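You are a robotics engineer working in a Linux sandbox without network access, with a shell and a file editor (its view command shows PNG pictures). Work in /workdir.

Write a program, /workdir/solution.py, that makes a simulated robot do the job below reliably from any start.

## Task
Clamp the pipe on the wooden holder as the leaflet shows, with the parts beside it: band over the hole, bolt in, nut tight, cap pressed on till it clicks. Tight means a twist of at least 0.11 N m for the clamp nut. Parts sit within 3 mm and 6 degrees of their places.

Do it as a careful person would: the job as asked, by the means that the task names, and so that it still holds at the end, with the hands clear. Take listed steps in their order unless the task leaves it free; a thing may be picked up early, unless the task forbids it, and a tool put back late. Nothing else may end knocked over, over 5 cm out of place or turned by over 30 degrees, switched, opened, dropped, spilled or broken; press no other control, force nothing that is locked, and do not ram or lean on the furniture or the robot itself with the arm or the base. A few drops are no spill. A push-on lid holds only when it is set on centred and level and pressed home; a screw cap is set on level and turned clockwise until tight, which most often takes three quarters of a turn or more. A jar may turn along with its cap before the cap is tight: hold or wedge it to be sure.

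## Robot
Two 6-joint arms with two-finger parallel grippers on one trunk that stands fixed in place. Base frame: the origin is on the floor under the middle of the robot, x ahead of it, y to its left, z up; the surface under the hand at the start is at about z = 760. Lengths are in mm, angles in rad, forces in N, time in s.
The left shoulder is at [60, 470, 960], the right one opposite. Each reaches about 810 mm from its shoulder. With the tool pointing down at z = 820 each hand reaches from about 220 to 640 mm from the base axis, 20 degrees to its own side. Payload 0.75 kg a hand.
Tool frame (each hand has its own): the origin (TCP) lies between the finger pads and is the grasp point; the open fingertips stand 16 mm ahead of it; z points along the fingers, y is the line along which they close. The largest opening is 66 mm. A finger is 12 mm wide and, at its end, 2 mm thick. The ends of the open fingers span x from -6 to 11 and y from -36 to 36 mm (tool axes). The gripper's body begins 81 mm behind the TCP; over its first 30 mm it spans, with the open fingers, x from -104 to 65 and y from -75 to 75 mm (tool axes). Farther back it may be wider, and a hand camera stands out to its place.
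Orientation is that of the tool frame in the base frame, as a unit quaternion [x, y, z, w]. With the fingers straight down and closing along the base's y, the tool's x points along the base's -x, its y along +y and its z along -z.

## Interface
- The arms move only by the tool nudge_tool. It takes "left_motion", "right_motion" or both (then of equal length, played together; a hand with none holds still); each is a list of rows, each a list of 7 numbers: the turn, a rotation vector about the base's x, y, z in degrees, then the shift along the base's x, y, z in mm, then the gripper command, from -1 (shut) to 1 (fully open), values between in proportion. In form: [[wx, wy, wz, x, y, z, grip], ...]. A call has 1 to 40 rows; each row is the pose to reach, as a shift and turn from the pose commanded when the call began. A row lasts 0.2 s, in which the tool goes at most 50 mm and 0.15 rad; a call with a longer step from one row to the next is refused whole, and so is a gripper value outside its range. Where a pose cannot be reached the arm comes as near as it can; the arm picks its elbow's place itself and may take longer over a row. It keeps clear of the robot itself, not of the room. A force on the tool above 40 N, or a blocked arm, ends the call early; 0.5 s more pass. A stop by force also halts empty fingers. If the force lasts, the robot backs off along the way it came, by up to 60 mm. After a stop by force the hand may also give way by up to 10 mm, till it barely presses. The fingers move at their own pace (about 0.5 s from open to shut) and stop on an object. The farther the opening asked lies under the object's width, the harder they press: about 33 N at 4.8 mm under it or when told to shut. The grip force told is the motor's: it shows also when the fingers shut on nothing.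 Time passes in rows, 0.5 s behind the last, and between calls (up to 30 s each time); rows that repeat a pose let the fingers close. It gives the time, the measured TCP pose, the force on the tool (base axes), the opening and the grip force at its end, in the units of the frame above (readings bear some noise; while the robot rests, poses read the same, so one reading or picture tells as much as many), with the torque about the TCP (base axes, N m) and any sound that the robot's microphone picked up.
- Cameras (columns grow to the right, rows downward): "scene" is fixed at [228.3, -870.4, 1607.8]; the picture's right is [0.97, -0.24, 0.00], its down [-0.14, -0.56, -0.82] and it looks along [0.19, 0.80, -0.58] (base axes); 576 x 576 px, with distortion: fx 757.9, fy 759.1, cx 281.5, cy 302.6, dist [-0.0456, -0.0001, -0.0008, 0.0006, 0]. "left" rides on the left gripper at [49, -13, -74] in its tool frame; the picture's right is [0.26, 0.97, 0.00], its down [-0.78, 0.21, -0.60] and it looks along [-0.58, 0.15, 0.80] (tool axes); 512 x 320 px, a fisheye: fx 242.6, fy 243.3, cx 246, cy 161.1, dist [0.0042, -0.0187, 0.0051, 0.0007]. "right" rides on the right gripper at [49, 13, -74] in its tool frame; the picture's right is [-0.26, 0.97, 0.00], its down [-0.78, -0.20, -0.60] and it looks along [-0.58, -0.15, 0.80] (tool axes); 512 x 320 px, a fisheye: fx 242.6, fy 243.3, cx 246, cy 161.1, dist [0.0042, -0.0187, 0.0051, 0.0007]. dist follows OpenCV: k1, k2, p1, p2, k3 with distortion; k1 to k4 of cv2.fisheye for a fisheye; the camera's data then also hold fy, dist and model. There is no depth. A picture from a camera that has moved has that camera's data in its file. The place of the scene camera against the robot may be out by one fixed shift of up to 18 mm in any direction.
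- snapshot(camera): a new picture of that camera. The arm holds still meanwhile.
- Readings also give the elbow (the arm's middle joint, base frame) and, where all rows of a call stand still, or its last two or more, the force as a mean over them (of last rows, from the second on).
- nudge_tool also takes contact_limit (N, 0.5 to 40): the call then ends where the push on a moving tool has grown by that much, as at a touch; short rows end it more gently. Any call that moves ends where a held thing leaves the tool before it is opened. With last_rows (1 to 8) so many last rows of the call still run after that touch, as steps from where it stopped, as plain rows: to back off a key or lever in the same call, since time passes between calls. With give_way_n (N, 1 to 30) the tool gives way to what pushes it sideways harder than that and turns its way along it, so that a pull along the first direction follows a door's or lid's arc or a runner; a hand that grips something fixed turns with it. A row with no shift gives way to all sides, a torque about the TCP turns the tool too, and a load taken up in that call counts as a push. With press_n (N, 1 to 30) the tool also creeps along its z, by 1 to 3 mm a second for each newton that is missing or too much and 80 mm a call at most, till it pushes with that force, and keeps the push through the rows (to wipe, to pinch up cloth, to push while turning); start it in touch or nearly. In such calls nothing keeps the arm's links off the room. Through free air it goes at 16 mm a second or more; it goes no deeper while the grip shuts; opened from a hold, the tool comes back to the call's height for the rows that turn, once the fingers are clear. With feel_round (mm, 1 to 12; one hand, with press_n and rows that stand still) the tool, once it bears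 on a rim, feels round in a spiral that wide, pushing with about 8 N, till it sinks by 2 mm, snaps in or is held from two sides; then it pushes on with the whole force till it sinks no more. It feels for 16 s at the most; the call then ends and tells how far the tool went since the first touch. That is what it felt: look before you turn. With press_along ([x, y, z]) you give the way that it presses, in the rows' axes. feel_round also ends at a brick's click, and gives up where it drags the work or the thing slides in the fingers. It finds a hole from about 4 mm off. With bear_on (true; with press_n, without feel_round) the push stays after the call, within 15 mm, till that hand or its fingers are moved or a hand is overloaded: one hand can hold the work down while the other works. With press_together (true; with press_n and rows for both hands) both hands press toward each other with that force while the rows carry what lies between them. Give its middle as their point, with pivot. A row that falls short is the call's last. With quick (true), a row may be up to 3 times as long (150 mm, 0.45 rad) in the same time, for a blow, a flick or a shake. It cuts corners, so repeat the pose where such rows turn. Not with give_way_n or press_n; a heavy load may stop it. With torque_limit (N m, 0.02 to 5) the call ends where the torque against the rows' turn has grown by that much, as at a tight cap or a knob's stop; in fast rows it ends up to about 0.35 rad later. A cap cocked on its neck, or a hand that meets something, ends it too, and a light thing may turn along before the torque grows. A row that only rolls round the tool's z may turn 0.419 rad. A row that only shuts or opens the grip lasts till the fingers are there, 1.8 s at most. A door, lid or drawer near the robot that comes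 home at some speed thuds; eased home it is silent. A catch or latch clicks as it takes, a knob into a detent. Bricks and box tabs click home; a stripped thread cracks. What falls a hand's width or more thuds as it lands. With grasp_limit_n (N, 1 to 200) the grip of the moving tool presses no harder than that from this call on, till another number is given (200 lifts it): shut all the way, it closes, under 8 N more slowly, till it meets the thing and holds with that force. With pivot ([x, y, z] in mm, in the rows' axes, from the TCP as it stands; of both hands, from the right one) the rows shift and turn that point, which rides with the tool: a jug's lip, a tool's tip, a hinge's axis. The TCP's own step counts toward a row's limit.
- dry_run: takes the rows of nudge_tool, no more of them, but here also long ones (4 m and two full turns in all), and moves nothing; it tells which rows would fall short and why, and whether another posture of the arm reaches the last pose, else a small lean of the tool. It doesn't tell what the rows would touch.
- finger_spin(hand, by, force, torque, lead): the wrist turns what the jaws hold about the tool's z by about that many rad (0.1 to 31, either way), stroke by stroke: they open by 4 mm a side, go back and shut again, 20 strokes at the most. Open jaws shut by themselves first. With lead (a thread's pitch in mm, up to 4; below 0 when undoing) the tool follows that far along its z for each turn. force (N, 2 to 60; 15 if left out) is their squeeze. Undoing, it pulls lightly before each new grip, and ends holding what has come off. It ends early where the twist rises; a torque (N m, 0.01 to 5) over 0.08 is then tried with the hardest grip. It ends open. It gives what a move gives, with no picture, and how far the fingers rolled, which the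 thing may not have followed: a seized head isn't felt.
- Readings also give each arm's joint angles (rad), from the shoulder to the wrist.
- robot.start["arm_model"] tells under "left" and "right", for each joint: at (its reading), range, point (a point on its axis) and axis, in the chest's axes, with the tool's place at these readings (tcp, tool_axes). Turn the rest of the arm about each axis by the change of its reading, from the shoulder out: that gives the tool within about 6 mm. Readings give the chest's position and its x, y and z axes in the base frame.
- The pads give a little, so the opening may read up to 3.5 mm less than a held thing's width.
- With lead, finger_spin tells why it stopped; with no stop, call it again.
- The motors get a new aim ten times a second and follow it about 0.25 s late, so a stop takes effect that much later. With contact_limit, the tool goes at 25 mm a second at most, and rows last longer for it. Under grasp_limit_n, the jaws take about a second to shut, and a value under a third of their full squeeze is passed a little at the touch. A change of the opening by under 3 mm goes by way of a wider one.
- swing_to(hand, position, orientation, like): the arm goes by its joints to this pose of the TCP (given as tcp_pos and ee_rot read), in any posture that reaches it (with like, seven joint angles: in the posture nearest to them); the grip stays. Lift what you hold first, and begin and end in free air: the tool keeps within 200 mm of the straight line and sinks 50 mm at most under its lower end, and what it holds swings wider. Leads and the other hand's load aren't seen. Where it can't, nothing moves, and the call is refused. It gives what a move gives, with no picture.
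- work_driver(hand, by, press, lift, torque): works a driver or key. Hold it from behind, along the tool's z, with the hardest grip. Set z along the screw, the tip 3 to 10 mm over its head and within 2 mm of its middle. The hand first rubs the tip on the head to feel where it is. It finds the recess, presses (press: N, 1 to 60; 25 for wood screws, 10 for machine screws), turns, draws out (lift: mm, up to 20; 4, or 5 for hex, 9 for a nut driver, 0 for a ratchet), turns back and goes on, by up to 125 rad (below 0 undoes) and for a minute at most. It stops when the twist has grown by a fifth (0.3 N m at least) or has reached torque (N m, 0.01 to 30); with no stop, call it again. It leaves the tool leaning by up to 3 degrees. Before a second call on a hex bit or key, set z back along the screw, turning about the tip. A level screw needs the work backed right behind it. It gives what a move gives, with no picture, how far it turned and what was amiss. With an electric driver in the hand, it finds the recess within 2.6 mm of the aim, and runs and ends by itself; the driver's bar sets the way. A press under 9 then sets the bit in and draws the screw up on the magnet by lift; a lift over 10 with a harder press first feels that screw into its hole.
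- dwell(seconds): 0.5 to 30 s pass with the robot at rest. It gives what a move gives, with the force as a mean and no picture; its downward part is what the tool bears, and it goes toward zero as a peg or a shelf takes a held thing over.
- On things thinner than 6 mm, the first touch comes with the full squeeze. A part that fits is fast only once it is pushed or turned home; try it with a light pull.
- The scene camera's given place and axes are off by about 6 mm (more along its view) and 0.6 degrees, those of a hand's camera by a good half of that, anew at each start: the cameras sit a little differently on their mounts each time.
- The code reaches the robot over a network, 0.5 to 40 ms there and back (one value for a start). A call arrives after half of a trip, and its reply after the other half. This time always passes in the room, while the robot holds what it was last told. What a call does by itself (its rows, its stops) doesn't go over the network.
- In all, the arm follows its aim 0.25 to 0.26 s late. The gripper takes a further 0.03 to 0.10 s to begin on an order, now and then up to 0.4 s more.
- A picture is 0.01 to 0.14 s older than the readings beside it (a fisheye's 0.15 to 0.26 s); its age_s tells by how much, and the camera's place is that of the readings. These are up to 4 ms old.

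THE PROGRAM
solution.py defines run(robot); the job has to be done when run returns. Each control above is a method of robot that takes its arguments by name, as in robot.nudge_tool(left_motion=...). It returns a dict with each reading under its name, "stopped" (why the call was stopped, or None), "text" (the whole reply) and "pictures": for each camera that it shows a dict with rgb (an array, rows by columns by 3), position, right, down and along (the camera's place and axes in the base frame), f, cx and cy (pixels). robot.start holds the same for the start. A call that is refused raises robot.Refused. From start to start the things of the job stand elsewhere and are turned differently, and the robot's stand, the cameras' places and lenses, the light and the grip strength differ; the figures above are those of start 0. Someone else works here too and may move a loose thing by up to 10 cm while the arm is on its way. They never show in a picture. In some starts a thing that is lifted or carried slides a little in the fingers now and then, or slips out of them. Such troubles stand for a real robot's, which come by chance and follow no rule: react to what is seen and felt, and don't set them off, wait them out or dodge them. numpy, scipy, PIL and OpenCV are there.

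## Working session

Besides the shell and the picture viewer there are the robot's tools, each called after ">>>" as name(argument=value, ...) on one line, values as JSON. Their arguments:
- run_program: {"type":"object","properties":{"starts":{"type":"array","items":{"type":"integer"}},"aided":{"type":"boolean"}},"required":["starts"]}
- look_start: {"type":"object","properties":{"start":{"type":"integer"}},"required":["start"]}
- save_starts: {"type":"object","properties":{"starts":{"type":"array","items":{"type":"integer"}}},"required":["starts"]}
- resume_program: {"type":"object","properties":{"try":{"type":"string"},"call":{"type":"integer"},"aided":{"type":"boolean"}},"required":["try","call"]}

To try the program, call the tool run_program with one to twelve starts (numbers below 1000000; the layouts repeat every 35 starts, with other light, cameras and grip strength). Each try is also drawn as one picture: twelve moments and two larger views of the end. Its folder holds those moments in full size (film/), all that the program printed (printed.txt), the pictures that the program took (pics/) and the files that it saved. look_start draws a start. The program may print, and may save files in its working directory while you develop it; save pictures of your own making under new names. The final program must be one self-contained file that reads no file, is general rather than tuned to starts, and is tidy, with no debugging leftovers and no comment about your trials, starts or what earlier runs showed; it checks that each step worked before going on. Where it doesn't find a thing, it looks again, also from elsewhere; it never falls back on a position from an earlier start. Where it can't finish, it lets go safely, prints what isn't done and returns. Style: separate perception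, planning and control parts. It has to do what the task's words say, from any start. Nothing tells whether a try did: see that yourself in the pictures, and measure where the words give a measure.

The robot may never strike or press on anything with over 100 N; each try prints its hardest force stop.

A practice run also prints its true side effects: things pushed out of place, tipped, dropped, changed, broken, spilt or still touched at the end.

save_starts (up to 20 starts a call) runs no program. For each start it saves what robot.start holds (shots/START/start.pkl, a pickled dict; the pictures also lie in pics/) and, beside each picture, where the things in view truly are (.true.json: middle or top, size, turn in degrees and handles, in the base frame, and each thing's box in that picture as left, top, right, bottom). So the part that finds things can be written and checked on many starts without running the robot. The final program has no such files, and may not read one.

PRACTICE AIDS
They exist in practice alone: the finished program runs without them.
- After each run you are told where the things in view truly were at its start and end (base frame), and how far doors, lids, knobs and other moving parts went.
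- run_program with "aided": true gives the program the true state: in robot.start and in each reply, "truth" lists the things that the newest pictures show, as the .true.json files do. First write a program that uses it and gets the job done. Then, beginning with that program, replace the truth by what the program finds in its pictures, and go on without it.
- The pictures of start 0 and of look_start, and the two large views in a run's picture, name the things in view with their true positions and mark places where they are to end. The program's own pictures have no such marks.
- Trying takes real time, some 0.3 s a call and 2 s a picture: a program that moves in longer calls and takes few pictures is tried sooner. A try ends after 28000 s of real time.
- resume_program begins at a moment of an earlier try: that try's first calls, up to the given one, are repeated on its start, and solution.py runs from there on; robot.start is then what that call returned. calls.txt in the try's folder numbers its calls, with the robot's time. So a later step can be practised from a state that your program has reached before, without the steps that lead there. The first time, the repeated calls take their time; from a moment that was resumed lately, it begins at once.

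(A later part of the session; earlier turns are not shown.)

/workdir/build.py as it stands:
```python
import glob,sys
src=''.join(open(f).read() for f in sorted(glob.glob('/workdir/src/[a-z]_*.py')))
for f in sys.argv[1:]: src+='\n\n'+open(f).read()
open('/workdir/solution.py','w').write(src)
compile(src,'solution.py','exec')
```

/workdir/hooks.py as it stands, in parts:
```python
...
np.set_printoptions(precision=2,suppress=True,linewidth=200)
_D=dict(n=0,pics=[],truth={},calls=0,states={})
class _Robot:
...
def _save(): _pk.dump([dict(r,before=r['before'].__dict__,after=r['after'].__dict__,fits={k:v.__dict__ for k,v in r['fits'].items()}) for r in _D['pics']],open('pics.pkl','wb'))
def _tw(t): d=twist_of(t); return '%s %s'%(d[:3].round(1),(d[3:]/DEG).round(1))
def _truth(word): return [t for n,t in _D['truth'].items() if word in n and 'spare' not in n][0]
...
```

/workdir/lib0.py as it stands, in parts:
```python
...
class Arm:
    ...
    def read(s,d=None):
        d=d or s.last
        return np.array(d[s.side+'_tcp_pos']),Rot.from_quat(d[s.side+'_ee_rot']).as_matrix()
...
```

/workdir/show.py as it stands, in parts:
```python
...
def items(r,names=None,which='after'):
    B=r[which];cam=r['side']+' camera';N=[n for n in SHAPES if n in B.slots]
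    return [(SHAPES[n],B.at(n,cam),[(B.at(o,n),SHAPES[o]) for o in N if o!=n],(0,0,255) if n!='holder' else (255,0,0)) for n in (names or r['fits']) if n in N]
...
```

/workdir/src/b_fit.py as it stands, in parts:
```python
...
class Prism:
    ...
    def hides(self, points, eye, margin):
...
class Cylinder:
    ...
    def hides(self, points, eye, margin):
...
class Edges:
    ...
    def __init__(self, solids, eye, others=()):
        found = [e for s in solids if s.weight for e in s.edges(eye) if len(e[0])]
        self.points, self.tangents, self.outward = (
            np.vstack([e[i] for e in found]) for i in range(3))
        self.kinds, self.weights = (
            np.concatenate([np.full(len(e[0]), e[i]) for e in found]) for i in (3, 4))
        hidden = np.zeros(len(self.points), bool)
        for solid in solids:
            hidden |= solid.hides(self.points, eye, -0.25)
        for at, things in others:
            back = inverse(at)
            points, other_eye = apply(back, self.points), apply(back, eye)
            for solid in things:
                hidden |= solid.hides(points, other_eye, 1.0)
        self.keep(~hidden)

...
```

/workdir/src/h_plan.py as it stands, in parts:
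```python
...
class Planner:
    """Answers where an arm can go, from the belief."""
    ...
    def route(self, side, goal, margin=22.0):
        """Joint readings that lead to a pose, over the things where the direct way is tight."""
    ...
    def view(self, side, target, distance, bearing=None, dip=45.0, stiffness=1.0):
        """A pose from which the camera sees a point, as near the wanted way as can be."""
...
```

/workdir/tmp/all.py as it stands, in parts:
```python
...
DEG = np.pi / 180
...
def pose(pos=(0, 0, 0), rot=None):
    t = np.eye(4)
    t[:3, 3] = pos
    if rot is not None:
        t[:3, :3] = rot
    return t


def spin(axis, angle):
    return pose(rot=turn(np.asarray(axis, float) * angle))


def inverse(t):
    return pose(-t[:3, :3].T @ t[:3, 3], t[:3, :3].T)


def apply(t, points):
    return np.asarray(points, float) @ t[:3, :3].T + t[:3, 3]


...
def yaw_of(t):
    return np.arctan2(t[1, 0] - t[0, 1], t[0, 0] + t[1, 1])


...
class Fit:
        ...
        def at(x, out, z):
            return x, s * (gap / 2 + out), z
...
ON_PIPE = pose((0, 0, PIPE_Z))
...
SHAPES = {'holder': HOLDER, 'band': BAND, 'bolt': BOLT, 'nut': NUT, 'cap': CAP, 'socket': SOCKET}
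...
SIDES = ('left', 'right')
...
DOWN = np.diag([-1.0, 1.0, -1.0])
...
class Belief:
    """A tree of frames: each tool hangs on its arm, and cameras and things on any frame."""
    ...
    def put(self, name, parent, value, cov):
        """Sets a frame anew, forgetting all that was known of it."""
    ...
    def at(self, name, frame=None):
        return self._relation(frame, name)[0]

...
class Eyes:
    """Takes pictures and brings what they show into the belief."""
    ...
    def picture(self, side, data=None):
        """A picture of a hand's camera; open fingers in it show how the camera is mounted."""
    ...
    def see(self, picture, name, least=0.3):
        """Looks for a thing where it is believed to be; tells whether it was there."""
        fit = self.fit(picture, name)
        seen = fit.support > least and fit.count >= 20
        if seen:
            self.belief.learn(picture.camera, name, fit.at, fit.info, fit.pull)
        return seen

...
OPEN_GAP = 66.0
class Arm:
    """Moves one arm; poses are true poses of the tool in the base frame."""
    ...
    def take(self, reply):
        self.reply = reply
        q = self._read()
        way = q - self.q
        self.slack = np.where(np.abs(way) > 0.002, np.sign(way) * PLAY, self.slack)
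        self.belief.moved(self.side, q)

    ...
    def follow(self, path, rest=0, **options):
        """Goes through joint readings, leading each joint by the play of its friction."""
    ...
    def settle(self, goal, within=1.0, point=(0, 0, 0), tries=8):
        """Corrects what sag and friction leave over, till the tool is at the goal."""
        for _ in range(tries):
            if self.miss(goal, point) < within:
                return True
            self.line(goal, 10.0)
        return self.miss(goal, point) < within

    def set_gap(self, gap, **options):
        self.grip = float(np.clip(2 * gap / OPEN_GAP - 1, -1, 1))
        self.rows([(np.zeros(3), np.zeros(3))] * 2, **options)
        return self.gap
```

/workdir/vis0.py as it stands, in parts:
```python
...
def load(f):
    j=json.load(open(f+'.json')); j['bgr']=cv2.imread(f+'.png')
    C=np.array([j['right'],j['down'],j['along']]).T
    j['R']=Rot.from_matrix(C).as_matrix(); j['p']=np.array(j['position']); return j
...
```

>>> run_program(starts=[15,5,19,31,12], aided=true)

```text
start 15: the program ran to its end; ended at 44 s after 28 calls; force stops 2, the hardest at 40 N; side effects: qc band is still touched; picture: runs/010_start15/film.png
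truly, at the start (base frame, mm): steel band clamp middle [426.0, -184.0, 773.0], turned -113.0 degrees; short carriage bolt middle [309.0, -36.0, 775.0], turned -171.0 degrees; clamp nut middle [358.0, 18.0, 764.0], turned 138.0 degrees; white end cap middle [337.0, -321.0, 773.0], turned -52.0 degrees; tall socket middle [349.0, -86.0, 792.0], turned -87.0 degrees; clamp leaflet middle [651.0, 39.0, 854.0], turned -90.0 degrees; spare repair clamp sprung half middle [376.0, -681.0, 990.0], turned to 16.4 degrees (shut 0.0, open 60.0); spare repair clamp middle [370.0, -682.0, 965.0], turned -80.0 degrees
truly, at the end (base frame, mm): steel band clamp middle [425.0, -183.0, 800.0], turned -115.0 degrees; short carriage bolt middle [309.0, -36.0, 775.0], turned -171.0 degrees; clamp nut middle [358.0, 18.0, 764.0], turned 138.0 degrees; white end cap middle [337.0, -321.0, 773.0], turned -52.0 degrees; tall socket middle [349.0, -86.0, 792.0], turned -87.0 degrees; clamp leaflet middle [651.0, 39.0, 854.0], turned -90.0 degrees; green water hose middle [834.0, -268.0, 785.0]
truly, parts that move: spare repair clamp sprung half turns from 0 (shut) to 60 (open) degrees: 16.4 at the start, 16.4 to 16.4 on the way, 16.4 at the end
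True [462.19   4.16 760.  ]
  #3 r sees holder True sup 0.52 n 315 moved [-1.1  6.6 -5.7] [ 3.4  2.8 -1.6]
  #5 r sees holder True sup 0.52 n 449 moved [0.1 3.7 1.1] [0.4 0.3 0.2]
reach [ 0.1  -0.08]
  #9 r sees band True sup 0.46 n 175 moved [-2.7 -5.7 -1.9] [-1.1  0.1  1. ]
  #9 r sees holder False sup 0.00 n 0 moved [0. 0. 0.] [0. 0. 0.]
  #11 r sees band True sup 0.44 n 164 moved [ 0.7 -0.9 -1.2] [-0.3  0.5 -0.2]
  #11 r sees holder False sup 0.00 n 0 moved [0. 0. 0.] [0. 0. 0.]
  #19 nudge_tool: stopped in row 1 (right hand): the force on the tool passed its limit at 40 N (the readings are from after the stop); the commanded pose is now the measured one | 
False 20
  #21 r sees band False sup 0.25 n 163 moved [0. 0. 0.] [0. 0. 0.]
  #24 nudge_tool: stopped in row 1 (right hand): the force on the tool passed its limit at 40 N (the readings are from after the stop); the commanded pose is now the measured one | 
False [ 0.8  0.8 -6.3] [-0.2  0.3 -0.2] [-1.8 -0.5 14.1]
gap 29.6 33.2 [-5.7 -4.4  6.7]
in hand [-0.2 -1.5 -4.2] [-0.5  0.2 -0.3]
  #28 r sees band False sup 0.18 n 128 moved [0. 0. 0.] [0. 0. 0.]
in hand [-0.2 -1.5 -4.2] [-0.5  0.2 -0.3] 30.9 {'name': 'steel band clamp', 'centre': [425.0, -183.0, 800.0], 'size': [76.0, 64.0, 32.0], 'yaw': -115.0, 'tilt': 45, 'foot_top_z': [755.0, 845.0]}

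start 5: the program ran to its end; ended at 87 s after 81 calls; force stops 0; side effects: none; picture: runs/010_start5/film.png
truly, at the start (base frame, mm): steel band clamp middle [486.0, -145.0, 773.0], turned -110.0 degrees; short carriage bolt middle [389.0, -84.0, 775.0], turned 154.0 degrees; clamp nut middle [299.0, -135.0, 764.0], turned -53.0 degrees; white end cap middle [417.0, -271.0, 773.0], turned 161.0 degrees; tall socket middle [385.0, -18.0, 792.0], turned -80.0 degrees; clamp leaflet middle [633.0, -19.0, 854.0], turned -91.0 degrees
truly, at the end (base frame, mm): steel band clamp middle [452.0, -65.0, 801.0], turned -90.0 degrees; short carriage bolt middle [389.0, -84.0, 775.0], turned 154.0 degrees; clamp nut middle [299.0, -135.0, 764.0], turned -53.0 degrees; white end cap middle [417.0, -271.0, 773.0], turned 161.0 degrees; tall socket middle [385.0, -18.0, 792.0], turned -80.0 degrees; clamp leaflet middle [633.0, -19.0, 854.0], turned -91.0 degrees; green water hose middle [834.0, -268.0, 785.0]
 0.49 0.43 0.39] [-6.1 -7.8  0.1] # 57
band [   0.7 -101.6    0.4] [ 0.2  0.1 -0.3] sd [0.71 0.7  0.78 0.49 0.44 0.4 ] [-7.2 -8.8  0.1] # 58
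  #59 l sees holder True sup 0.43 n 271 moved [-0.1  0.2 -0. ] [0.  0.1 0. ]
  #59 l sees band False sup 0.19 n 209 moved [0. 0. 0.] [0. 0. 0.]
band [   0.7 -101.6    0.4] [ 0.2  0.1 -0.3] sd [0.71 0.7  0.78 0.49 0.44 0.4 ] [-7.2 -8.8  0.1] # 59
band [  0.8 -78.5  -0.1] [-0.2  0.   0.2] sd [0.87 0.82 0.87 0.51 0.45 0.42] [-7.2 -9.9  0.5] # 60
  #61 l sees holder True sup 0.44 n 253 moved [-0.1  0.2 -0. ] [0.  0.1 0. ]
  #61 l sees band False sup 0.20 n 209 moved [0. 0. 0.] [0. 0. 0.]
band [  0.8 -78.5  -0.1] [-0.2  0.   0.2] sd [0.87 0.82 0.87 0.51 0.45 0.42] [-7.2 -9.9  0.5] # 61
band [  0.7 -78.1  -0.1] [-0.2  0.   0.2] sd [0.87 0.83 0.87 0.51 0.45 0.42] [-7.4 -8.7  1. ] # 62
  #63 l sees holder True sup 0.44 n 253 moved [-0.   0.1 -0. ] [0. 0. 0.]
  #63 l sees band False sup 0.22 n 209 moved [0. 0. 0.] [0. 0. 0.]
band [  0.7 -78.1  -0.1] [-0.2  0.   0.2] sd [0.87 0.83 0.87 0.51 0.45 0.42] [-7.4 -8.7  1. ] # 63
band [  0.7 -78.   -0.1] [-0.2  0.   0.2] sd [0.87 0.83 0.87 0.51 0.45 0.42] [-7.2 -9.2 -0.4] # 64
  #65 l sees holder True sup 0.43 n 251 moved [-0.   0.1  0. ] [0. 0. 0.]
  #65 l sees band False sup 0.22 n 210 moved [0. 0. 0.] [0. 0. 0.]
band [  0.7 -78.   -0.1] [-0.2  0.   0.2] sd [0.87 0.83 0.87 0.51 0.45 0.42] [-7.2 -9.2 -0.4] # 65
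band [  0.8 -77.9  -0. ] [-0.1 -0.   0.1] sd [0.87 0.83 0.87 0.51 0.45 0.42] [-6.5 -8.7  0.9] # 66
  #67 l sees holder True sup 0.44 n 249 moved [-0.   0.1  0. ] [0. 0. 0.]
  #67 l sees band False sup 0.21 n 204 moved [0. 0. 0.] [0. 0. 0.]
band [  0.8 -77.9  -0. ] [-0.1 -0.   0.1] sd [0.87 0.83 0.87 0.51 0.45 0.42] [-6.5 -8.7  0.9] # 67
band [  1.  -77.1  -0. ] [-0.1 -0.1  0.2] sd [0.88 0.83 0.87 0.51 0.45 0.42] [-4.9 -6.   0.6] # 75
  #76 r sees holder True sup 0.49 n 197 moved [-0.2 -0.6  0. ] [-0.   0.1 -0.1]
  #76 r sees band True sup 0.37 n 122 moved [-0.   0.  -0.1] [-0.   0.2 -0. ]
  #78 l sees holder True sup 0.43 n 249 moved [-0.   0.1  0. ] [0. 0. 0.]
  #78 l sees band False sup 0.16 n 199 moved [0. 0. 0.] [0. 0. 0.]
band [  1.4 -76.6  -0.2] [-0.  -0.   0.3] sd [1.05 1.05 1.09 4.   4.   3.99] [1.3 1.1 0.6] # 78
  #80 r sees holder True sup 0.48 n 191 moved [-1.3  0.8  0.6] [0.  0.3 0.1]
  #80 r sees band True sup 0.37 n 129 moved [ 1.4  1.  -0.8] [  0.3 -24.9  -0.2]
band [  3.  -75.8  -1.3] [  0.4 -25.1  -0.1] sd [0.36 0.38 0.7  0.99 1.61 0.44] [ 0.  -0.8 -3.8] # 80

start 19: the program ran to its end; ended at 75 s after 62 calls; force stops 0; side effects: qc band is still touched; picture: runs/010_start19/film.png
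truly, at the start (base frame, mm): steel band clamp middle [521.0, -134.0, 773.0], turned -117.0 degrees; short carriage bolt middle [325.0, -129.0, 775.0], turned -105.0 degrees; clamp nut middle [416.0, -112.0, 764.0], turned -139.0 degrees; white end cap middle [316.0, -70.0, 773.0], turned -15.0 degrees; tall socket middle [331.0, 5.0, 792.0], turned -80.0 degrees; clamp leaflet middle [636.0, 112.0, 854.0], turned -78.0 degrees; spare repair clamp sprung half middle [376.0, -681.0, 990.0], turned to 16.4 degrees (shut 0.0, open 60.0); spare repair clamp middle [370.0, -682.0, 965.0], turned -80.0 degrees
truly, at the end (base frame, mm): steel band clamp middle [451.0, -83.0, 809.0], turned -88.0 degrees; short carriage bolt middle [325.0, -129.0, 775.0], turned -105.0 degrees; clamp nut middle [416.0, -112.0, 764.0], turned -139.0 degrees; white end cap middle [316.0, -70.0, 773.0], turned -15.0 degrees; tall socket middle [331.0, 5.0, 792.0], turned -80.0 degrees; clamp leaflet middle [636.0, 112.0, 854.0], turned -78.0 degrees; green water hose middle [834.0, -268.0, 785.0]
truly, parts that move: spare repair clamp sprung half turns from 0 (shut) to 60 (open) degrees: 16.4 at the start, 16.4 to 16.4 on the way, 16.4 at the end; blue bleed cock turns from 0 (shut) to 90 (open) degrees: 0 at the start, 0 to 0 on the way, 0 at the end; red supply valve lever turns from 0 (shut) to 90 (open) degrees: 0 at the start, 0 to 0 on the way, 0 at the end; hose connector release collar slides from 0 (shut) to 4 (open) mm: -0 at the start, -0 to -0 on the way, -0 at the end
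3 r sees band False sup 0.19 n 70 moved [0. 0. 0.] [0. 0. 0.]
  #35 l sees holder True sup 0.53 n 291 moved [3.5 0.7 1.1] [-0.   0.4 -0.2]
  #35 l sees band True sup 0.32 n 221 moved [-4.6 -0.6 -0.4] [ 0.2 -2.6  0.1]
band [  -4.  -126.5    0.2] [ 0.4 -2.6  0.2] sd [0.54 1.26 0.75 0.46 0.66 0.42] [ 9.1  4.4 -5.8] # 35
band [  -1.3 -121.2   -0.3] [0.  0.1 0. ] sd [0.83 1.34 0.97 0.48 0.68 0.45] [ 7.1  2.8 -4.3] # 43
  #44 l sees holder True sup 0.52 n 288 moved [-0.4  0.7 -0.1] [0.  0.2 0.1]
  #44 l sees band True sup 0.32 n 223 moved [ 0.   0.7 -1.8] [-0.3 -0.1  0.1]
  #45 r sees holder False sup 0.28 n 223 moved [0. 0. 0.] [0. 0. 0.]
  #45 r sees band False sup 0.16 n 68 moved [0. 0. 0.] [0. 0. 0.]
band [  -1.2 -120.9   -1.9] [-0.3 -0.2  0.1] sd [0.47 1.04 0.62 0.38 0.51 0.37] [ 7.1  2.8 -4.3] # 45
band [  -1.1 -121.1   -0.2] [-0.2  0.3  0.1] sd [0.7  1.13 0.8  0.41 0.53 0.4 ] [-4.2 -3.9 -0.4] # 53
band [  -0.1 -119.8   -2.6] [-0.3  0.2  0.1] sd [0.71 1.13 0.82 0.41 0.53 0.4 ] [-9.9 -7.5  2.2] # 54
  #55 l sees holder True sup 0.47 n 286 moved [-0.2  0.5 -0.1] [-0. -0.  0.]
  #55 l sees band True sup 0.30 n 212 moved [0.  0.5 0.1] [ 0.3 -0.3  0.1]
band [   0.  -119.7   -2.4] [ 0.  -0.   0.2] sd [0.43 0.98 0.58 0.36 0.45 0.34] [-9.9 -7.5  2.2] # 55
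band [   1.4 -108.5    0.6] [ 0.1 -0.3 -0.2] sd [0.51 1.   0.65 0.37 0.46 0.35] [-8.  -6.9  0.6] # 56
  #57 l sees holder True sup 0.48 n 271 moved [-0.1  0.3 -0. ] [-0. -0.  0.]
  #57 l sees band False sup 0.29 n 209 moved [0. 0. 0.] [0. 0. 0.]
band [   1.5 -108.8    0.6] [ 0.1 -0.2 -0.2] sd [0.5  0.99 0.64 0.36 0.45 0.35] [-8.  -6.9  0.6] # 57
band [   1.7 -102.1    0.2] [ 0.1 -0.2 -0.4] sd [0.56 1.01 0.69 0.37 0.46 0.36] [-7.5 -7.1  0.8] # 58
  #59 l sees holder True sup 0.47 n 265 moved [-0.1  0.2 -0.1] [-0. -0.  0.]
  #59 l sees band True sup 0.32 n 205 moved [-0.3  0.1 -1.4] [-0.1 -0.2  0.1]
band [   1.4 -102.2   -1.2] [-0.  -0.4 -0.3] sd [0.36 0.79 0.49 0.32 0.41 0.32] [-7.5 -7.1  0.8] # 59
  #60 nudge_tool: stopped in row 8 (right hand): the force on the tool changed by as much as was asked; the commanded pose now lies on the row's line, as far along as the tool got | 
band [  1.3 -93.9  -4.7] [-1.2  1.5  0. ] sd [0.55 0.86 0.64 0.33 0.43 0.34] [ 0.1 -0.2  0. ] # 60
  #61 l sees holder True sup 0.50 n 268 moved [-0.   0.1 -0. ] [-0.  0.  0.]
  #61 l sees band False sup 0.29 n 195 moved [0. 0. 0.] [0. 0. 0.]
band [  1.2 -94.   -4.7] [-1.2  1.4  0. ] sd [0.55 0.86 0.64 0.33 0.42 0.34] [ 0.1 -0.2  0. ] # 61

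start 31: the program ran to its end; ended at 89 s after 76 calls; force stops 0; side effects: none; picture: runs/010_start31/film.png
truly, at the start (base frame, mm): steel band clamp middle [521.0, -162.0, 773.0], turned -75.0 degrees; short carriage bolt middle [354.0, -247.0, 775.0], turned 52.0 degrees; clamp nut middle [350.0, 53.0, 764.0], turned -156.0 degrees; white end cap middle [323.0, -301.0, 773.0], turned 162.0 degrees; tall socket middle [350.0, 100.0, 792.0], turned -107.0 degrees; spare repair clamp sprung half middle [376.0, -681.0, 990.0], turned to 16.4 degrees (shut 0.0, open 60.0); spare repair clamp middle [370.0, -682.0, 965.0], turned -80.0 degrees; steel parts dish middle [570.0, -690.0, 981.0], turned -90.0 degrees; clamp leaflet middle [614.0, 89.0, 854.0], turned -87.0 degrees; carriage bolt middle [339.0, -797.0, 968.0], turned 120.0 degrees; 3/8 inch hex nut middle [338.0, -794.0, 968.0], turned 120.0 degrees; small 7/16 inch socket middle [450.0, -830.0, 974.0], turned -90.0 degrees
truly, at the end (base frame, mm): steel band clamp middle [450.0, 14.0, 808.0], turned -90.0 degrees; short carriage bolt middle [354.0, -247.0, 775.0], turned 52.0 degrees; clamp nut middle [350.0, 53.0, 764.0], turned -156.0 degrees; white end cap middle [323.0, -301.0, 773.0], turned 162.0 degrees; tall socket middle [350.0, 100.0, 792.0], turned -107.0 degrees; clamp leaflet middle [614.0, 89.0, 854.0], turned -87.0 degrees; green water hose middle [834.0, -268.0, 785.0]
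truly, parts that move: spare repair clamp sprung half turns from 0 (shut) to 60 (open) degrees: 16.4 at the start, 16.4 to 16.4 on the way, 16.4 at the end; blue bleed cock turns from 0 (shut) to 90 (open) degrees: 0 at the start, 0 to 0 on the way, 0 at the end; red supply valve lever turns from 0 (shut) to 90 (open) degrees: 0 at the start, 0 to 0 on the way, 0 at the end
64 0.42 0.27 0.35 0.28] [-8.5 -5.   2.1] # 52
band [   0.3 -101.6   -0.8] [-0.1  0.1 -0.1] sd [0.46 0.69 0.51 0.28 0.36 0.29] [-8.1 -4.2  1. ] # 53
  #54 l sees holder True sup 0.44 n 268 moved [-0.1  0.2  0. ] [ 0.  0. -0.]
  #54 l sees band False sup 0.26 n 210 moved [0. 0. 0.] [0. 0. 0.]
band [   0.4 -101.7   -0.8] [-0.1  0.1 -0.1] sd [0.45 0.69 0.5  0.28 0.35 0.29] [-8.1 -4.2  1. ] # 54
band [ -0.2 -79.   -1.7] [-0.2  0.2 -0.4] sd [0.66 0.77 0.63 0.3  0.37 0.3 ] [-9.4 -5.9  1. ] # 55
  #56 l sees holder True sup 0.44 n 249 moved [-0.   0.1  0. ] [ 0.  0. -0.]
  #56 l sees band False sup 0.25 n 198 moved [0. 0. 0.] [0. 0. 0.]
band [ -0.2 -79.1  -1.7] [-0.2  0.2 -0.4] sd [0.66 0.77 0.63 0.3  0.36 0.3 ] [-9.4 -5.9  1. ] # 56
band [ -0.8 -40.1  -2.5] [-0.2 -0.1  0.2] sd [1.01 0.9  0.8  0.34 0.39 0.33] [-10.   -8.7  -0.7] # 57
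  #58 l sees holder True sup 0.39 n 230 moved [-0.   0.1  0. ] [0. 0. 0.]
  #58 l sees band True sup 0.31 n 167 moved [ 0.4  0.9 -0.9] [-0.1 -0.2 -0. ]
band [ -0.4 -39.2  -3.3] [-0.3 -0.3  0.2] sd [0.33 0.6  0.55 0.31 0.36 0.27] [-10.   -8.7  -0.7] # 58
band [ -0.6 -15.8  -3.1] [-0.5  0.4 -0. ] sd [0.63 0.77 0.71 0.34 0.38 0.3 ] [-11.4  -9.1  -0.8] # 59
  #60 l sees holder True sup 0.36 n 243 moved [-0.   0.1  0. ] [0. 0. 0.]
  #60 l sees band False sup 0.29 n 173 moved [0. 0. 0.] [0. 0. 0.]
band [ -0.6 -15.9  -3. ] [-0.5  0.4 -0.1] sd [0.63 0.77 0.71 0.34 0.37 0.3 ] [-11.4  -9.1  -0.8] # 60
band [-0.9 -0.6 -3.1] [-0.3 -0.   0.1] sd [0.78 0.86 0.79 0.35 0.38 0.31] [-12.3 -11.4  -2.1] # 61
  #62 l sees holder True sup 0.34 n 240 moved [-0.   0.1  0. ] [ 0. -0.  0.]
  #62 l sees band False sup 0.26 n 180 moved [0. 0. 0.] [0. 0. 0.]
band [-0.9 -0.6 -3.1] [-0.3 -0.   0.1] sd [0.78 0.86 0.79 0.35 0.38 0.31] [-12.3 -11.4  -2.1] # 62
band [-0.7 -0.3 -2.4] [ 0.   0.2 -0.1] sd [0.91 0.95 0.88 0.37 0.4  0.33] [  1.7   2.8 -17.1] # 70
  #71 r sees holder True sup 0.52 n 84 moved [ 1.8 -2.   0.1] [-0.2  0.2  0.6]
  #71 r sees band False sup 0.20 n 96 moved [0. 0. 0.] [0. 0. 0.]
  #73 l sees holder True sup 0.38 n 221 moved [0.  0.1 0. ] [ 0. -0.  0.]
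  #73 l sees band False sup 0.14 n 205 moved [0. 0. 0.] [0. 0. 0.]
band [ 6.9  6.8 25.5] [ 2.1 -2.  -0.6] sd [1.07 1.08 1.09 3.99 3.99 3.99] [-0.1 -0.1 -3.3] # 73
  #75 r sees holder True sup 0.51 n 152 moved [-0.7 -0.2  0.3] [0.1 0.2 0.1]
  #75 r sees band False sup 0.23 n 170 moved [0. 0. 0.] [0. 0. 0.]
band [ 6.9  7.  25.4] [ 2.  -2.1 -0.6] sd [1.07 1.07 1.08 3.99 3.99 3.98] [10.6  8.6 -1.9] # 75

start 12: the program ran to its end; ended at 76 s after 64 calls; force stops 0; side effects: qc band is still touched; picture: runs/010_start12/film.png
truly, at the start (base frame, mm): steel band clamp middle [453.0, -127.0, 773.0], turned -118.0 degrees; short carriage bolt middle [363.0, -140.0, 775.0], turned 133.0 degrees; clamp nut middle [392.0, -3.0, 764.0], turned -109.0 degrees; white end cap middle [504.0, -221.0, 773.0], turned 3.0 degrees; tall socket middle [394.0, 65.0, 792.0], turned -120.0 degrees; clamp leaflet middle [681.0, 60.0, 854.0], turned -88.0 degrees; spare repair clamp sprung half middle [426.0, -631.0, 990.0], turned to 16.4 degrees (shut 0.0, open 60.0); spare repair clamp middle [420.0, -632.0, 965.0], turned -80.0 degrees
truly, at the end (base frame, mm): steel band clamp middle [490.0, -59.0, 795.0], turned -89.0 degrees; short carriage bolt middle [363.0, -140.0, 775.0], turned 133.0 degrees; clamp nut middle [392.0, -3.0, 764.0], turned -109.0 degrees; white end cap middle [504.0, -221.0, 773.0], turned 3.0 degrees; tall socket middle [394.0, 65.0, 792.0], turned -120.0 degrees; clamp leaflet middle [681.0, 60.0, 854.0], turned -88.0 degrees; green water hose middle [884.0, -218.0, 785.0]
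truly, parts that move: spare repair clamp sprung half turns from 0 (shut) to 60 (open) degrees: 16.4 at the start, 16.4 to 16.4 on the way, 16.4 at the end
ue sup 0.36 n 217 moved [ 0.8 -0.6  2. ] [ 0.2 -0.5 -0.1]
  #13 r sees holder True sup 0.47 n 251 moved [ 0.  -0.1 -0. ] [ 0.   0.1 -0. ]
False 22
  #23 r sees band True sup 0.32 n 209 moved [ 0.8 -0.9  0.4] [ 0.2 -0.7  0. ]
False [-0.3 -1.2 -2.2] [-0.2 -0.2  0.7] [-2.5 -2.5  8.5]
gap 62.0 33.4 [-6.1 -6.2  6.6]
in hand [-0.9 -0.1 -1.8] [-0.1 -0.3  0.6]
  #30 r sees band True sup 0.33 n 197 moved [1.6 0.4 1.7] [-1.9 -1.8 -1.2]
in hand [ 0.7  0.3 -0.2] [-2.  -2.1 -0.6] 62.0 {'name': 'steel band clamp', 'centre': [451.0, -130.0, 813.0], 'size': [76.0, 64.0, 32.0], 'yaw': -118.0, 'tilt': 8, 'foot_top_z': [791.0, 834.0]}
  #39 r sees holder True sup 0.53 n 322 moved [-0.6  1.5 -0.2] [ 0.1  0.1 -0. ]
  #39 r sees band True sup 0.36 n 198 moved [ 0.1 -0.1  0. ] [0.  0.1 0. ]
  #41 l sees holder True sup 0.51 n 350 moved [ 3.2 -2.4  1.4] [-0.2  0.1 -0.4]
  #41 l sees band False sup 0.25 n 226 moved [0. 0. 0.] [0. 0. 0.]
band [   1.2 -128.7    1.3] [ 0.2 -0.2 -0.2] sd [0.42 0.57 0.54 0.31 0.44 0.22] [2.5 2.4 0.5] # 41
band [  -3.6 -124.2  -12.5] [-0.3  0.3 -0.2] sd [0.82 0.9  0.85 0.38 0.48 0.31] [5.5 5.  0.5] # 49
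  #50 l sees holder True sup 0.47 n 341 moved [-0.4  0.6 -0.3] [-0.  -0.  -0.1]
  #50 l sees band False sup 0.23 n 216 moved [0. 0. 0.] [0. 0. 0.]
  #51 r sees holder True sup 0.50 n 297 moved [0.1 0.7 1.4] [ 0.1 -0.   0.1]
  #51 r sees band True sup 0.38 n 195 moved [ 0.1 -0.  -0. ] [0.  0.  0.1]
band [  -3.9 -124.8  -13.6] [-0.4  0.4 -0.2] sd [0.36 0.49 0.44 0.26 0.37 0.19] [5.5 5.  0.5] # 51
band [  -4.5 -122.2  -12.1] [-0.1  0.5  0.2] sd [0.8  0.86 0.8  0.34 0.42 0.29] [ 7.2  6.  -4.5] # 59
band [  -1.1 -120.7   14. ] [ 0.5 -1.2  0. ] sd [0.84 0.91 0.84 0.34 0.42 0.3 ] [ 4.3  2.1 -5.4] # 60
  #61 l sees holder True sup 0.41 n 343 moved [-0.3  0.5 -0.2] [ 0.  -0.1  0. ]
  #61 l sees band False sup 0.29 n 233 moved [0. 0. 0.] [0. 0. 0.]
band [  -1.1 -120.7   14. ] [ 0.5 -1.2  0. ] sd [0.84 0.91 0.84 0.34 0.42 0.3 ] [ 4.3  2.1 -5.4] # 61
  #62 nudge_tool: stopped in row 6 (right hand): the force on the tool changed by as much as was asked; the commanded pose now lies on the row's line, as far along as the tool got | 
band [ -10.3 -118.6  -14.9] [-0.4  0.5 -0.3] sd [0.88 0.93 0.89 0.36 0.43 0.32] [9.3 7.4 1.8] # 62
  #63 l sees holder True sup 0.38 n 338 moved [-0.3  0.2 -0.2] [ 0. -0. -0.]
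  #63 l sees band False sup 0.26 n 216 moved [0. 0. 0.] [0. 0. 0.]
band [ -10.3 -118.6  -14.9] [-0.4  0.5 -0.3] sd [0.88 0.93 0.89 0.36 0.43 0.32] [9.3 7.4 1.8] # 63
```

```bash
cd /workdir; for s in 5 19 31; do echo == $s; grep -v "sees holder" runs/010_start$s/printed.txt | cut -c1-210 | head -20; done; grep '^band' runs/010_start31/printed.txt | head -9;  python3 show.py runs/010_start31 20-75
```

```text
== 5
True [466.4   16.14 760.  ]
reach [ 0.43 -0.2 ]
  #11 r sees band True sup 0.51 n 231 moved [-2.4 -0.6  1.7] [ 0.2 -0.5  1.2]
  #14 r sees band True sup 0.38 n 183 moved [ 0.5  0.3 -0.7] [ 0.2 -0.3  0.2]
False 23
  #24 r sees band True sup 0.38 n 177 moved [0.8 0.6 0.6] [-0.1 -0.7  0.1]
False [ 1.  -0.7  1.6] [ 0.2 -0.  -0.3] [-1.9 -1.8  2.6]
gap 27.3 22.9 [1.4 0.8 3.2]
in hand [1.  0.5 2.5] [ 0.2  0.1 -0.6]
  #31 r sees band True sup 0.38 n 124 moved [ 1.4 -1.  -0.7] [-1.  -2.3  0.7]
in hand [ 2.3 -0.6  1.8] [-0.7 -2.2  0.2] 27.3 {'name': 'steel band clamp', 'centre': [486.0, -146.0, 821.0], 'size': [76.0, 64.0, 32.0], 'yaw': -109.0, 'tilt': 10, 'foot_top_z': [799.0, 843.0]}
  #34 r sees band True sup 0.34 n 123 moved [-0.1  0.1  0.3] [ 0.1 -0.2  0. ]
  #36 l sees band False sup 0.22 n 224 moved [0. 0. 0.] [0. 0. 0.]
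band [   2.1 -131.1    0.7] [-0.2 -0.7 -0.5] sd [0.47 0.43 0.58 0.55 0.49 0.44] [-7.9 -7.4 -0.1] # 36
band [  -2.1 -121.8   -0.1] [-0.3  0.3  0. ] sd [0.72 0.7  0.77 0.57 0.5  0.47] [ -9.3 -11.6  -2.2] # 44
  #45 l sees band False sup 0.22 n 221 moved [0. 0. 0.] [0. 0. 0.]
  #46 r sees band True sup 0.36 n 122 moved [ 0.1 -0.1 -0.1] [-0.1  0.1 -0.2]
band [  -3.8 -119.6    0.1] [-0.3  0.5  0.2] sd [0.41 0.37 0.57 0.47 0.41 0.36] [ -9.3 -11.6  -2.2] # 46
band [  -0.4 -120.5    0.1] [-0.2 -0.   0. ] sd [0.56 0.54 0.67 0.48 0.42 0.38] [-3.1 -3.6  0.1] # 53
band [   0.7 -114.9    1.3] [ 0.  -0.2 -0. ] sd [0.61 0.59 0.7  0.48 0.43 0.39] [-8.2 -9.  -0.7] # 54
== 19
True [459.85  14.47 759.99]
reach [0.12 0.35]
  #9 r sees band True sup 0.31 n 161 moved [-9.9  7.5  0.6] [ 0.   0.6 -2.3]
  #11 r sees band False sup 0.26 n 136 moved [0. 0. 0.] [0. 0. 0.]
False 20
  #21 r sees band False sup 0.24 n 128 moved [0. 0. 0.] [0. 0. 0.]
False [-4.9 -3.9 -1.6] [ 0.6 -0.8  0.3] [ 0.  -4.9 30. ]
gap 32.9 20.3 [-8.1 -6.4 27.9]
in hand [ 6.1 -5.  -3.9] [-0.6 -0.1 -0.1]
  #28 r sees band True sup 0.32 n 76 moved [-1.5  3.8  4.1] [-1.8 -0.2 -3.6]
in hand [ 4.2 -1.7  0.7] [-2.3 -0.2 -3.7] 31.1 {'name': 'steel band clamp', 'centre': [508.0, -135.0, 785.0], 'size': [76.0, 64.0, 32.0], 'yaw': -120.0, 'tilt': 14, 'foot_top_z': [759.0, 810.0]}
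  #33 r sees band False sup 0.19 n 70 moved [0. 0. 0.] [0. 0. 0.]
  #35 l sees band True sup 0.32 n 221 moved [-4.6 -0.6 -0.4] [ 0.2 -2.6  0.1]
band [  -4.  -126.5    0.2] [ 0.4 -2.6  0.2] sd [0.54 1.26 0.75 0.46 0.66 0.42] [ 9.1  4.4 -5.8] # 35
band [  -1.3 -121.2   -0.3] [0.  0.1 0. ] sd [0.83 1.34 0.97 0.48 0.68 0.45] [ 7.1  2.8 -4.3] # 43
  #44 l sees band True sup 0.32 n 223 moved [ 0.   0.7 -1.8] [-0.3 -0.1  0.1]
  #45 r sees band False sup 0.16 n 68 moved [0. 0. 0.] [0. 0. 0.]
band [  -1.2 -120.9   -1.9] [-0.3 -0.2  0.1] sd [0.47 1.04 0.62 0.38 0.51 0.37] [ 7.1  2.8 -4.3] # 45
band [  -1.1 -121.1   -0.2] [-0.2  0.3  0.1] sd [0.7  1.13 0.8  0.41 0.53 0.4 ] [-4.2 -3.9 -0.4] # 53
band [  -0.1 -119.8   -2.6] [-0.3  0.2  0.1] sd [0.71 1.13 0.82 0.41 0.53 0.4 ] [-9.9 -7.5  2.2] # 54
== 31
True [434.54   5.13 759.99]
reach [0.38 0.32]
  #10 r sees band True sup 0.46 n 186 moved [ 2.7 10.1  2. ] [0.3 0.5 0.6]
  #14 r sees band True sup 0.43 n 169 moved [-1.5 -2.1 -0.7] [ 0.8 -0.2  0. ]
True 16
  #17 r sees band True sup 0.44 n 129 moved [ 1.8 -0.2 -0.2] [ 0.   0.3 -0.1]
False [ 1.1  1.6 -1.4] [-0.1 -0.1  0.3] [-7.9 -4.7 16.7]
gap 31.7 24.0 [-0.8 -0.9 10.6]
in hand [-1.7 -0.2  3.2] [0.5 0.1 0.3]
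  #24 r sees band True sup 0.33 n 133 moved [-0.2  3.   0.3] [ 1.6 -2.1 -1.8]
in hand [-1.9  2.9  3.5] [ 2.1 -1.9 -1.5] 31.6 {'name': 'steel band clamp', 'centre': [513.0, -162.0, 806.0], 'size': [76.0, 64.0, 32.0], 'yaw': -75.0, 'tilt': 10, 'foot_top_z': [785.0, 827.0]}
  #28 r sees band True sup 0.36 n 134 moved [-0.2  0.2  0.3] [ 0.  -0.7  0.2]
  #30 l sees band True sup 0.32 n 223 moved [2.7 0.2 0. ] [-0.2  1.3  1.2]
band [   0.4 -128.9    0.9] [0.3 0.2 0.9] sd [0.42 0.42 0.47 0.4  0.51 0.36] [-4.6 -2.6  1.9] # 30
band [  -0.9 -122.1   -1.4] [-0.2  0.2 -0.2] sd [0.75 0.75 0.75 0.44 0.54 0.39] [ 0.1 -0.1 -5.6] # 38
  #39 l sees band True sup 0.34 n 219 moved [ 0.6  0.2 -0.4] [ 0.1 -0.2  0.2]
  #40 r sees band True sup 0.40 n 128 moved [-0.1  0.   0. ] [-0.  -0.1  0. ]
band [  -0.  -121.9   -1.3] [-0.1  0.  -0. ] sd [0.39 0.62 0.46 0.33 0.41 0.32] [ 0.1 -0.1 -5.6] # 40
band [  -0.3 -119.4    0.9] [ 0.4  0.2 -0.2] sd [0.71 0.82 0.72 0.37 0.44 0.35] [-2.6 -1.2 -0.7] # 48
band [   0.8 -115.1    1.4] [-0.2 -0.2  0.2] sd [0.75 0.86 0.75 0.38 0.45 0.35] [-5.5 -3.9  1.3] # 49
band [   0.4 -128.9    0.9] [0.3 0.2 0.9] sd [0.42 0.42 0.47 0.4  0.51 0.36] [-4.6 -2.6  1.9] # 30
band [  -0.9 -122.1   -1.4] [-0.2  0.2 -0.2] sd [0.75 0.75 0.75 0.44 0.54 0.39] [ 0.1 -0.1 -5.6] # 38
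band [  -0.  -121.9   -1.3] [-0.1  0.  -0. ] sd [0.39 0.62 0.46 0.33 0.41 0.32] [ 0.1 -0.1 -5.6] # 40
band [  -0.3 -119.4    0.9] [ 0.4  0.2 -0.2] sd [0.71 0.82 0.72 0.37 0.44 0.35] [-2.6 -1.2 -0.7] # 48
band [   0.8 -115.1    1.4] [-0.2 -0.2  0.2] sd [0.75 0.86 0.75 0.38 0.45 0.35] [-5.5 -3.9  1.3] # 49
band [   0.6 -115.3    0.9] [-0.2 -0.2  0.5] sd [0.38 0.69 0.46 0.3  0.38 0.3 ] [-5.5 -3.9  1.3] # 50
band [   0.3 -109.4    0.9] [ 0.2  0.  -0. ] sd [0.45 0.73 0.51 0.31 0.39 0.31] [-8.5 -5.   2.1] # 51
band [   0.5 -109.5    0.7] [ 0.1 -0.1  0.1] sd [0.34 0.64 0.42 0.27 0.35 0.28] [-8.5 -5.   2.1] # 52
band [   0.3 -101.6   -0.8] [-0.1  0.1 -0.1] sd [0.46 0.69 0.51 0.28 0.36 0.29] [-8.1 -4.2  1. ] # 53
```

View /workdir/tmp/a.png

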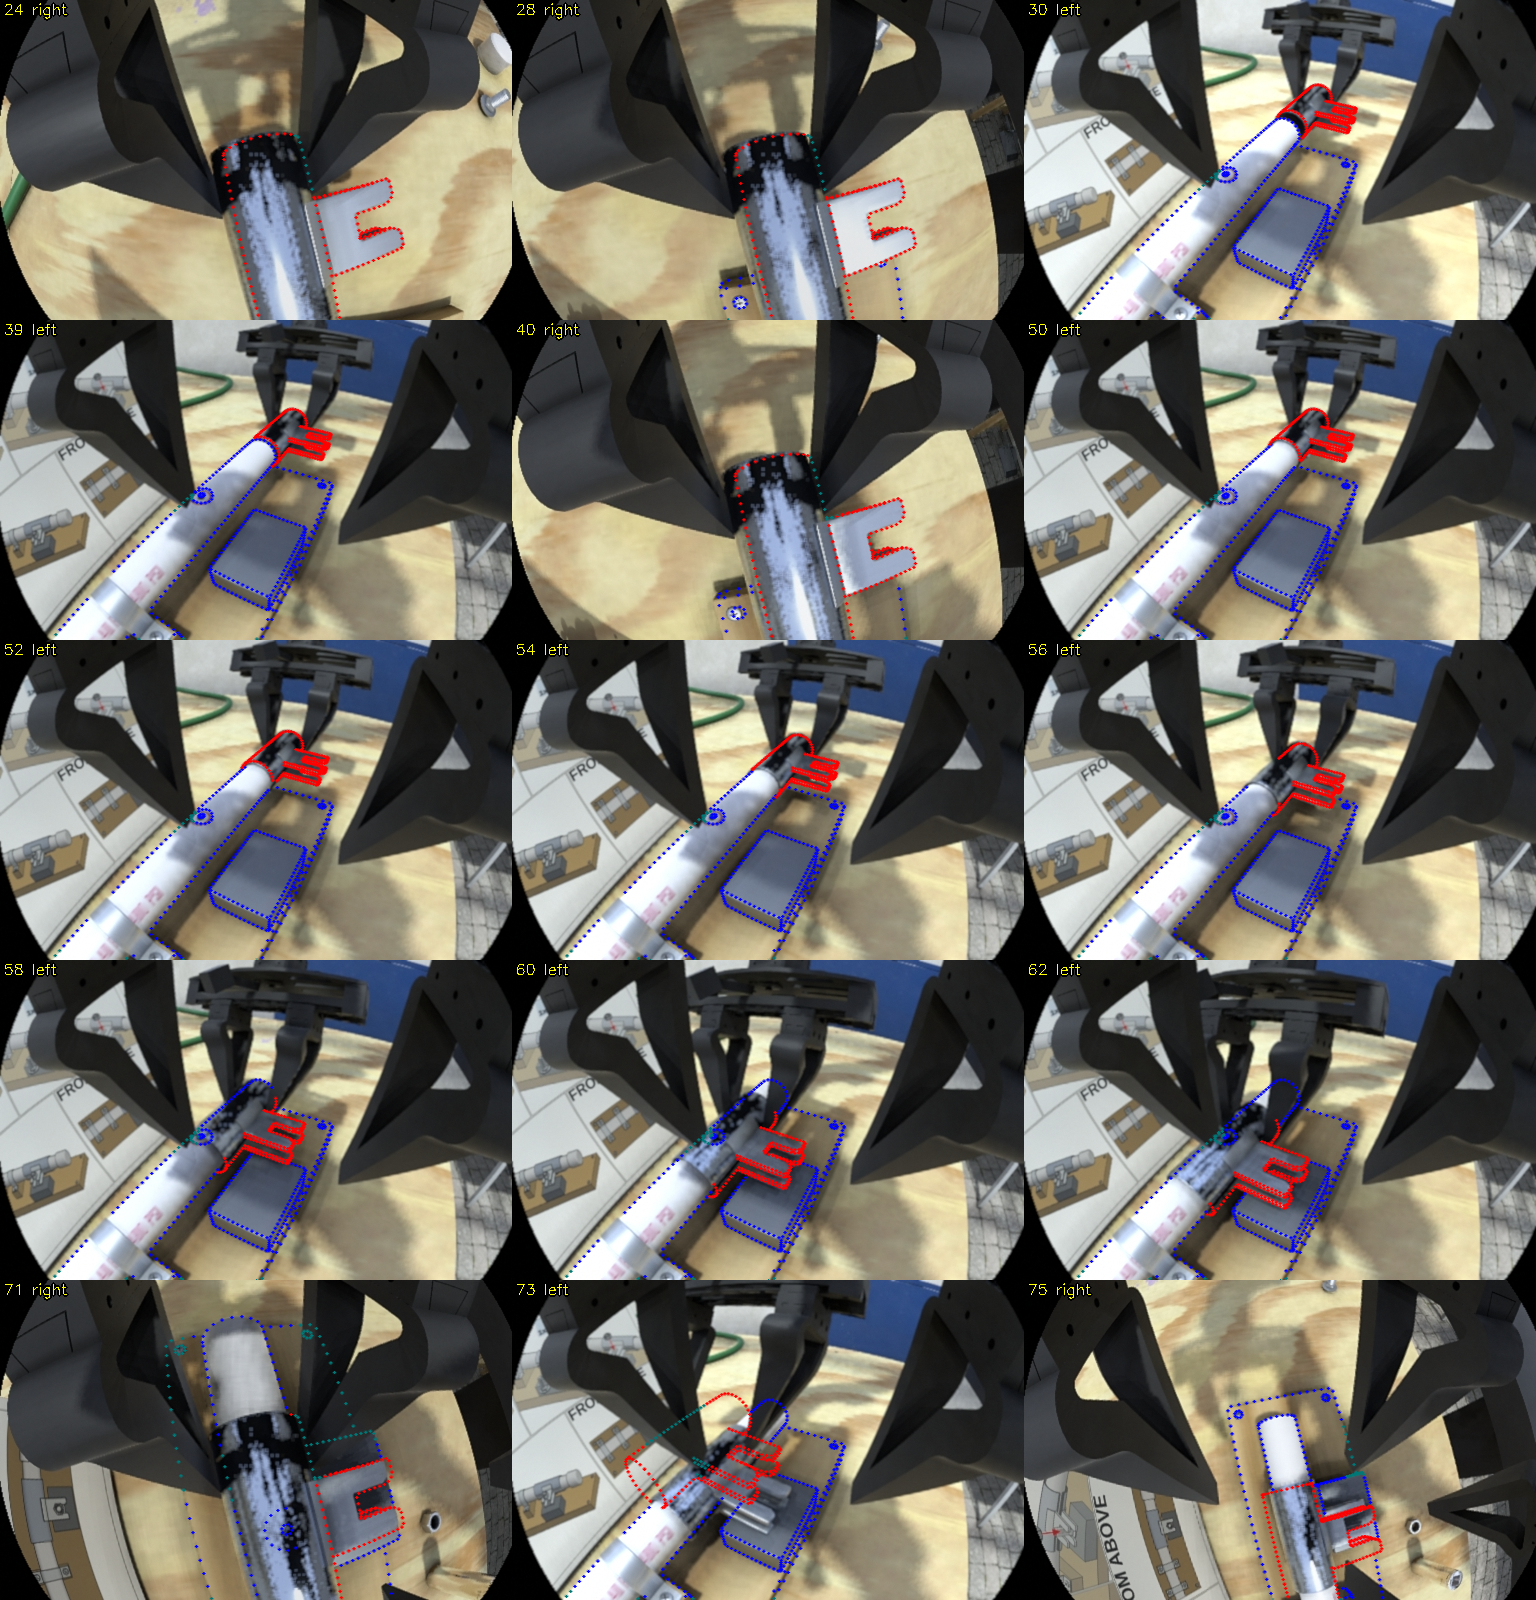

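```bash
cd /workdir; RAW=1 SC=5 COLS=3 python3 show.py runs/010_start31 62,73,75 holder:[-30,0,48]; cp tmp/a.png tmp/b.png; ls runs/005_start0/pics/*png | head -12; python3 - <<'E'
import cv2,numpy as np
a=cv2.imread('/workdir/tmp/b.png')
b=cv2.imread('/workdir/runs/005_start0/pics/006_left.png')[::-1,::-1]
c=cv2.imread('/workdir/runs/005_start0/pics/003_left.png')[::-1,::-1]
d=np.hstack([b,c]);d=cv2.resize(d,(1200,375),interpolation=cv2.INTER_CUBIC)
cv2.imwrite('/workdir/tmp/a.png',np.vstack([a,d]))
E
```

```text
runs/005_start0/pics/000_left.png
runs/005_start0/pics/000_right.png
runs/005_start0/pics/000_scene.png
runs/005_start0/pics/003_left.png
runs/005_start0/pics/006_left.png
runs/005_start0/pics/008_left.png
runs/005_start0/pics/010_left.png
runs/005_start0/pics/013_left.png
runs/005_start0/pics/016_left.png
runs/005_start0/pics/020_right.png
runs/005_start0/pics/023_right.png
runs/005_start0/pics/027_right.png
```

View /workdir/tmp/a.png

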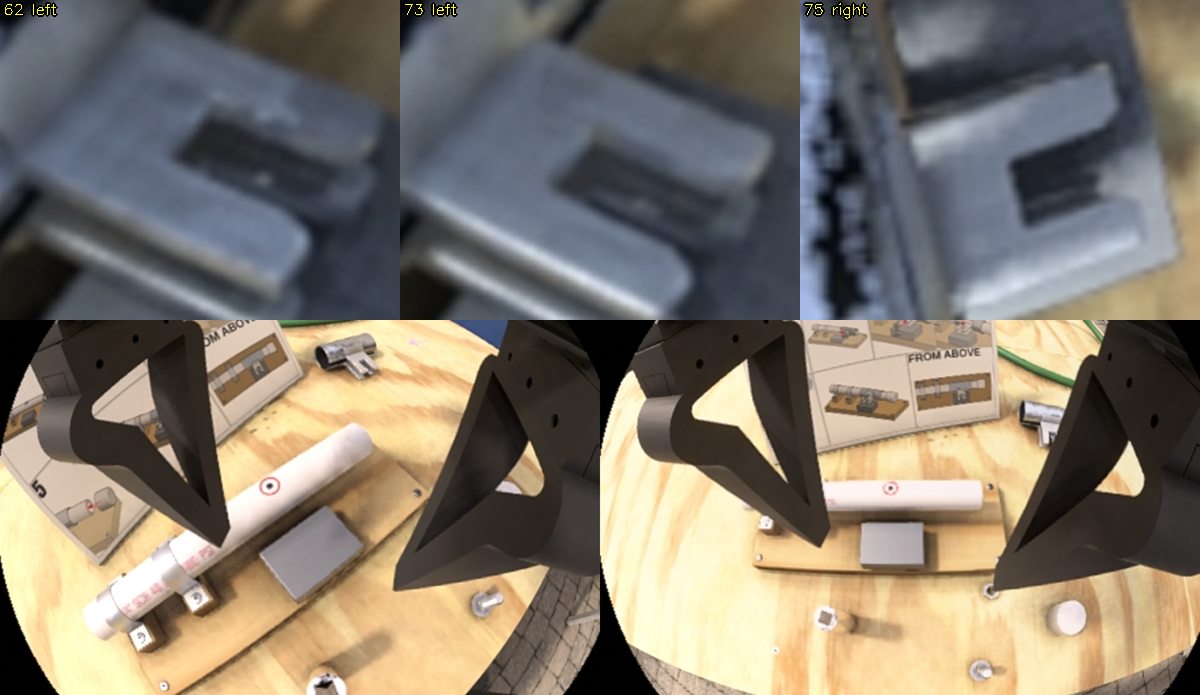

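```bash
cd /workdir
python3 - <<'E'
s=open('/workdir/hooks.py').read()
s=s.replace("_D=dict(","""import builtins as _bi
_logf=open('log.txt','w')
def print(*a,**k): _bi.print(*a,**k,file=_logf); _logf.flush()
_D=dict(""")
s+='''
def _resume(robot,run,no=None):
    """belief from the last picture at or before call no of an earlier run"""
    R=[r for r in _pk.load(open('/workdir/runs/'+run+'/pics.pkl','rb')) if no is None or r['no']<=no]
    B=Belief();B.__dict__.update(R[-1]['after']);A={}
    for k in SIDES:
        a=A[k]=Arm.__new__(Arm);a.robot,a.belief,a.side,a.slack,a.holding=robot,B,k,np.zeros(6),None
        a.take(robot.start);a.grip=float(np.clip(2*a.gap/OPEN_GAP-1,-1,1))
        for n,p in B.parents.items():
            if p==k and n in SHAPES: a.holding=n;a.grip=-1.0
    _D['truth']=dict(R[-1]['truth'],**_D['truth']);_D['calls']=no or 0
    return B,A
'''
open('/workdir/hooks.py','w').write(s)
s=open('/workdir/src/b_fit.py').read()
s=s.replace("hidden |= solid.hides(points, other_eye, 1.0)","hidden |= solid.hides(points, other_eye, -0.8)")
open('/workdir/src/b_fit.py','w').write(s)
E
cat > x2.py <<'E'
def run(robot):
    try: job(_Robot(robot))
    finally: _save()
def job(robot):
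    B,A=_resume(robot,'010_start31',74);E=Eyes(robot,B,A);P=Planner(B,A)
    def go(side,goal): return A[side].follow(P.route(side,goal),rest=1)
    def look(side,*names):
        p=E.picture(side)
        return [E.see(p,n) for n in names]
    R,L=A['right'],A['left']
    H=lambda *p:apply(B.at('holder'),p)
    B.put('band','holder',ON_PIPE@pose((0,4,-1))@spin(Y,-4*DEG),np.diag([.5,2,.7,.005,.06,.005])**2)
    def rel(): print('band',_tw(inverse(ON_PIPE)@B.at('band','holder')),_truth('band'))
    R.set_gap(66)
    go('left',pose((300,330,1020),DOWN))
    for br,dip,d in((0,25,110),(40,22,110),(75,20,120),(-20,30,100),(0,60,110)):
        v=P.view('right',H(-38,4,45),d,br,dip,4);go('right',v);look('right','holder','band');rel()
        c=B.at('right camera','holder');print(c[:3,3],c[:3,2])
    T=lambda n:B.at(n)[:3,3]
    for n in('bolt','nut','cap'):
        for br,dip,d in((20,30,110),(70,50,100),(-20,70,110)):
            v=P.view('right',T(n)+10*Z,d,br,dip,3);go('right',v);look('right',n,'holder');print(n,B.at(n)[:3,3],yaw_of(B.at(n))/DEG,_truth(n))
E
python3 build.py hooks.py x2.py
```

```text
(no output)
```

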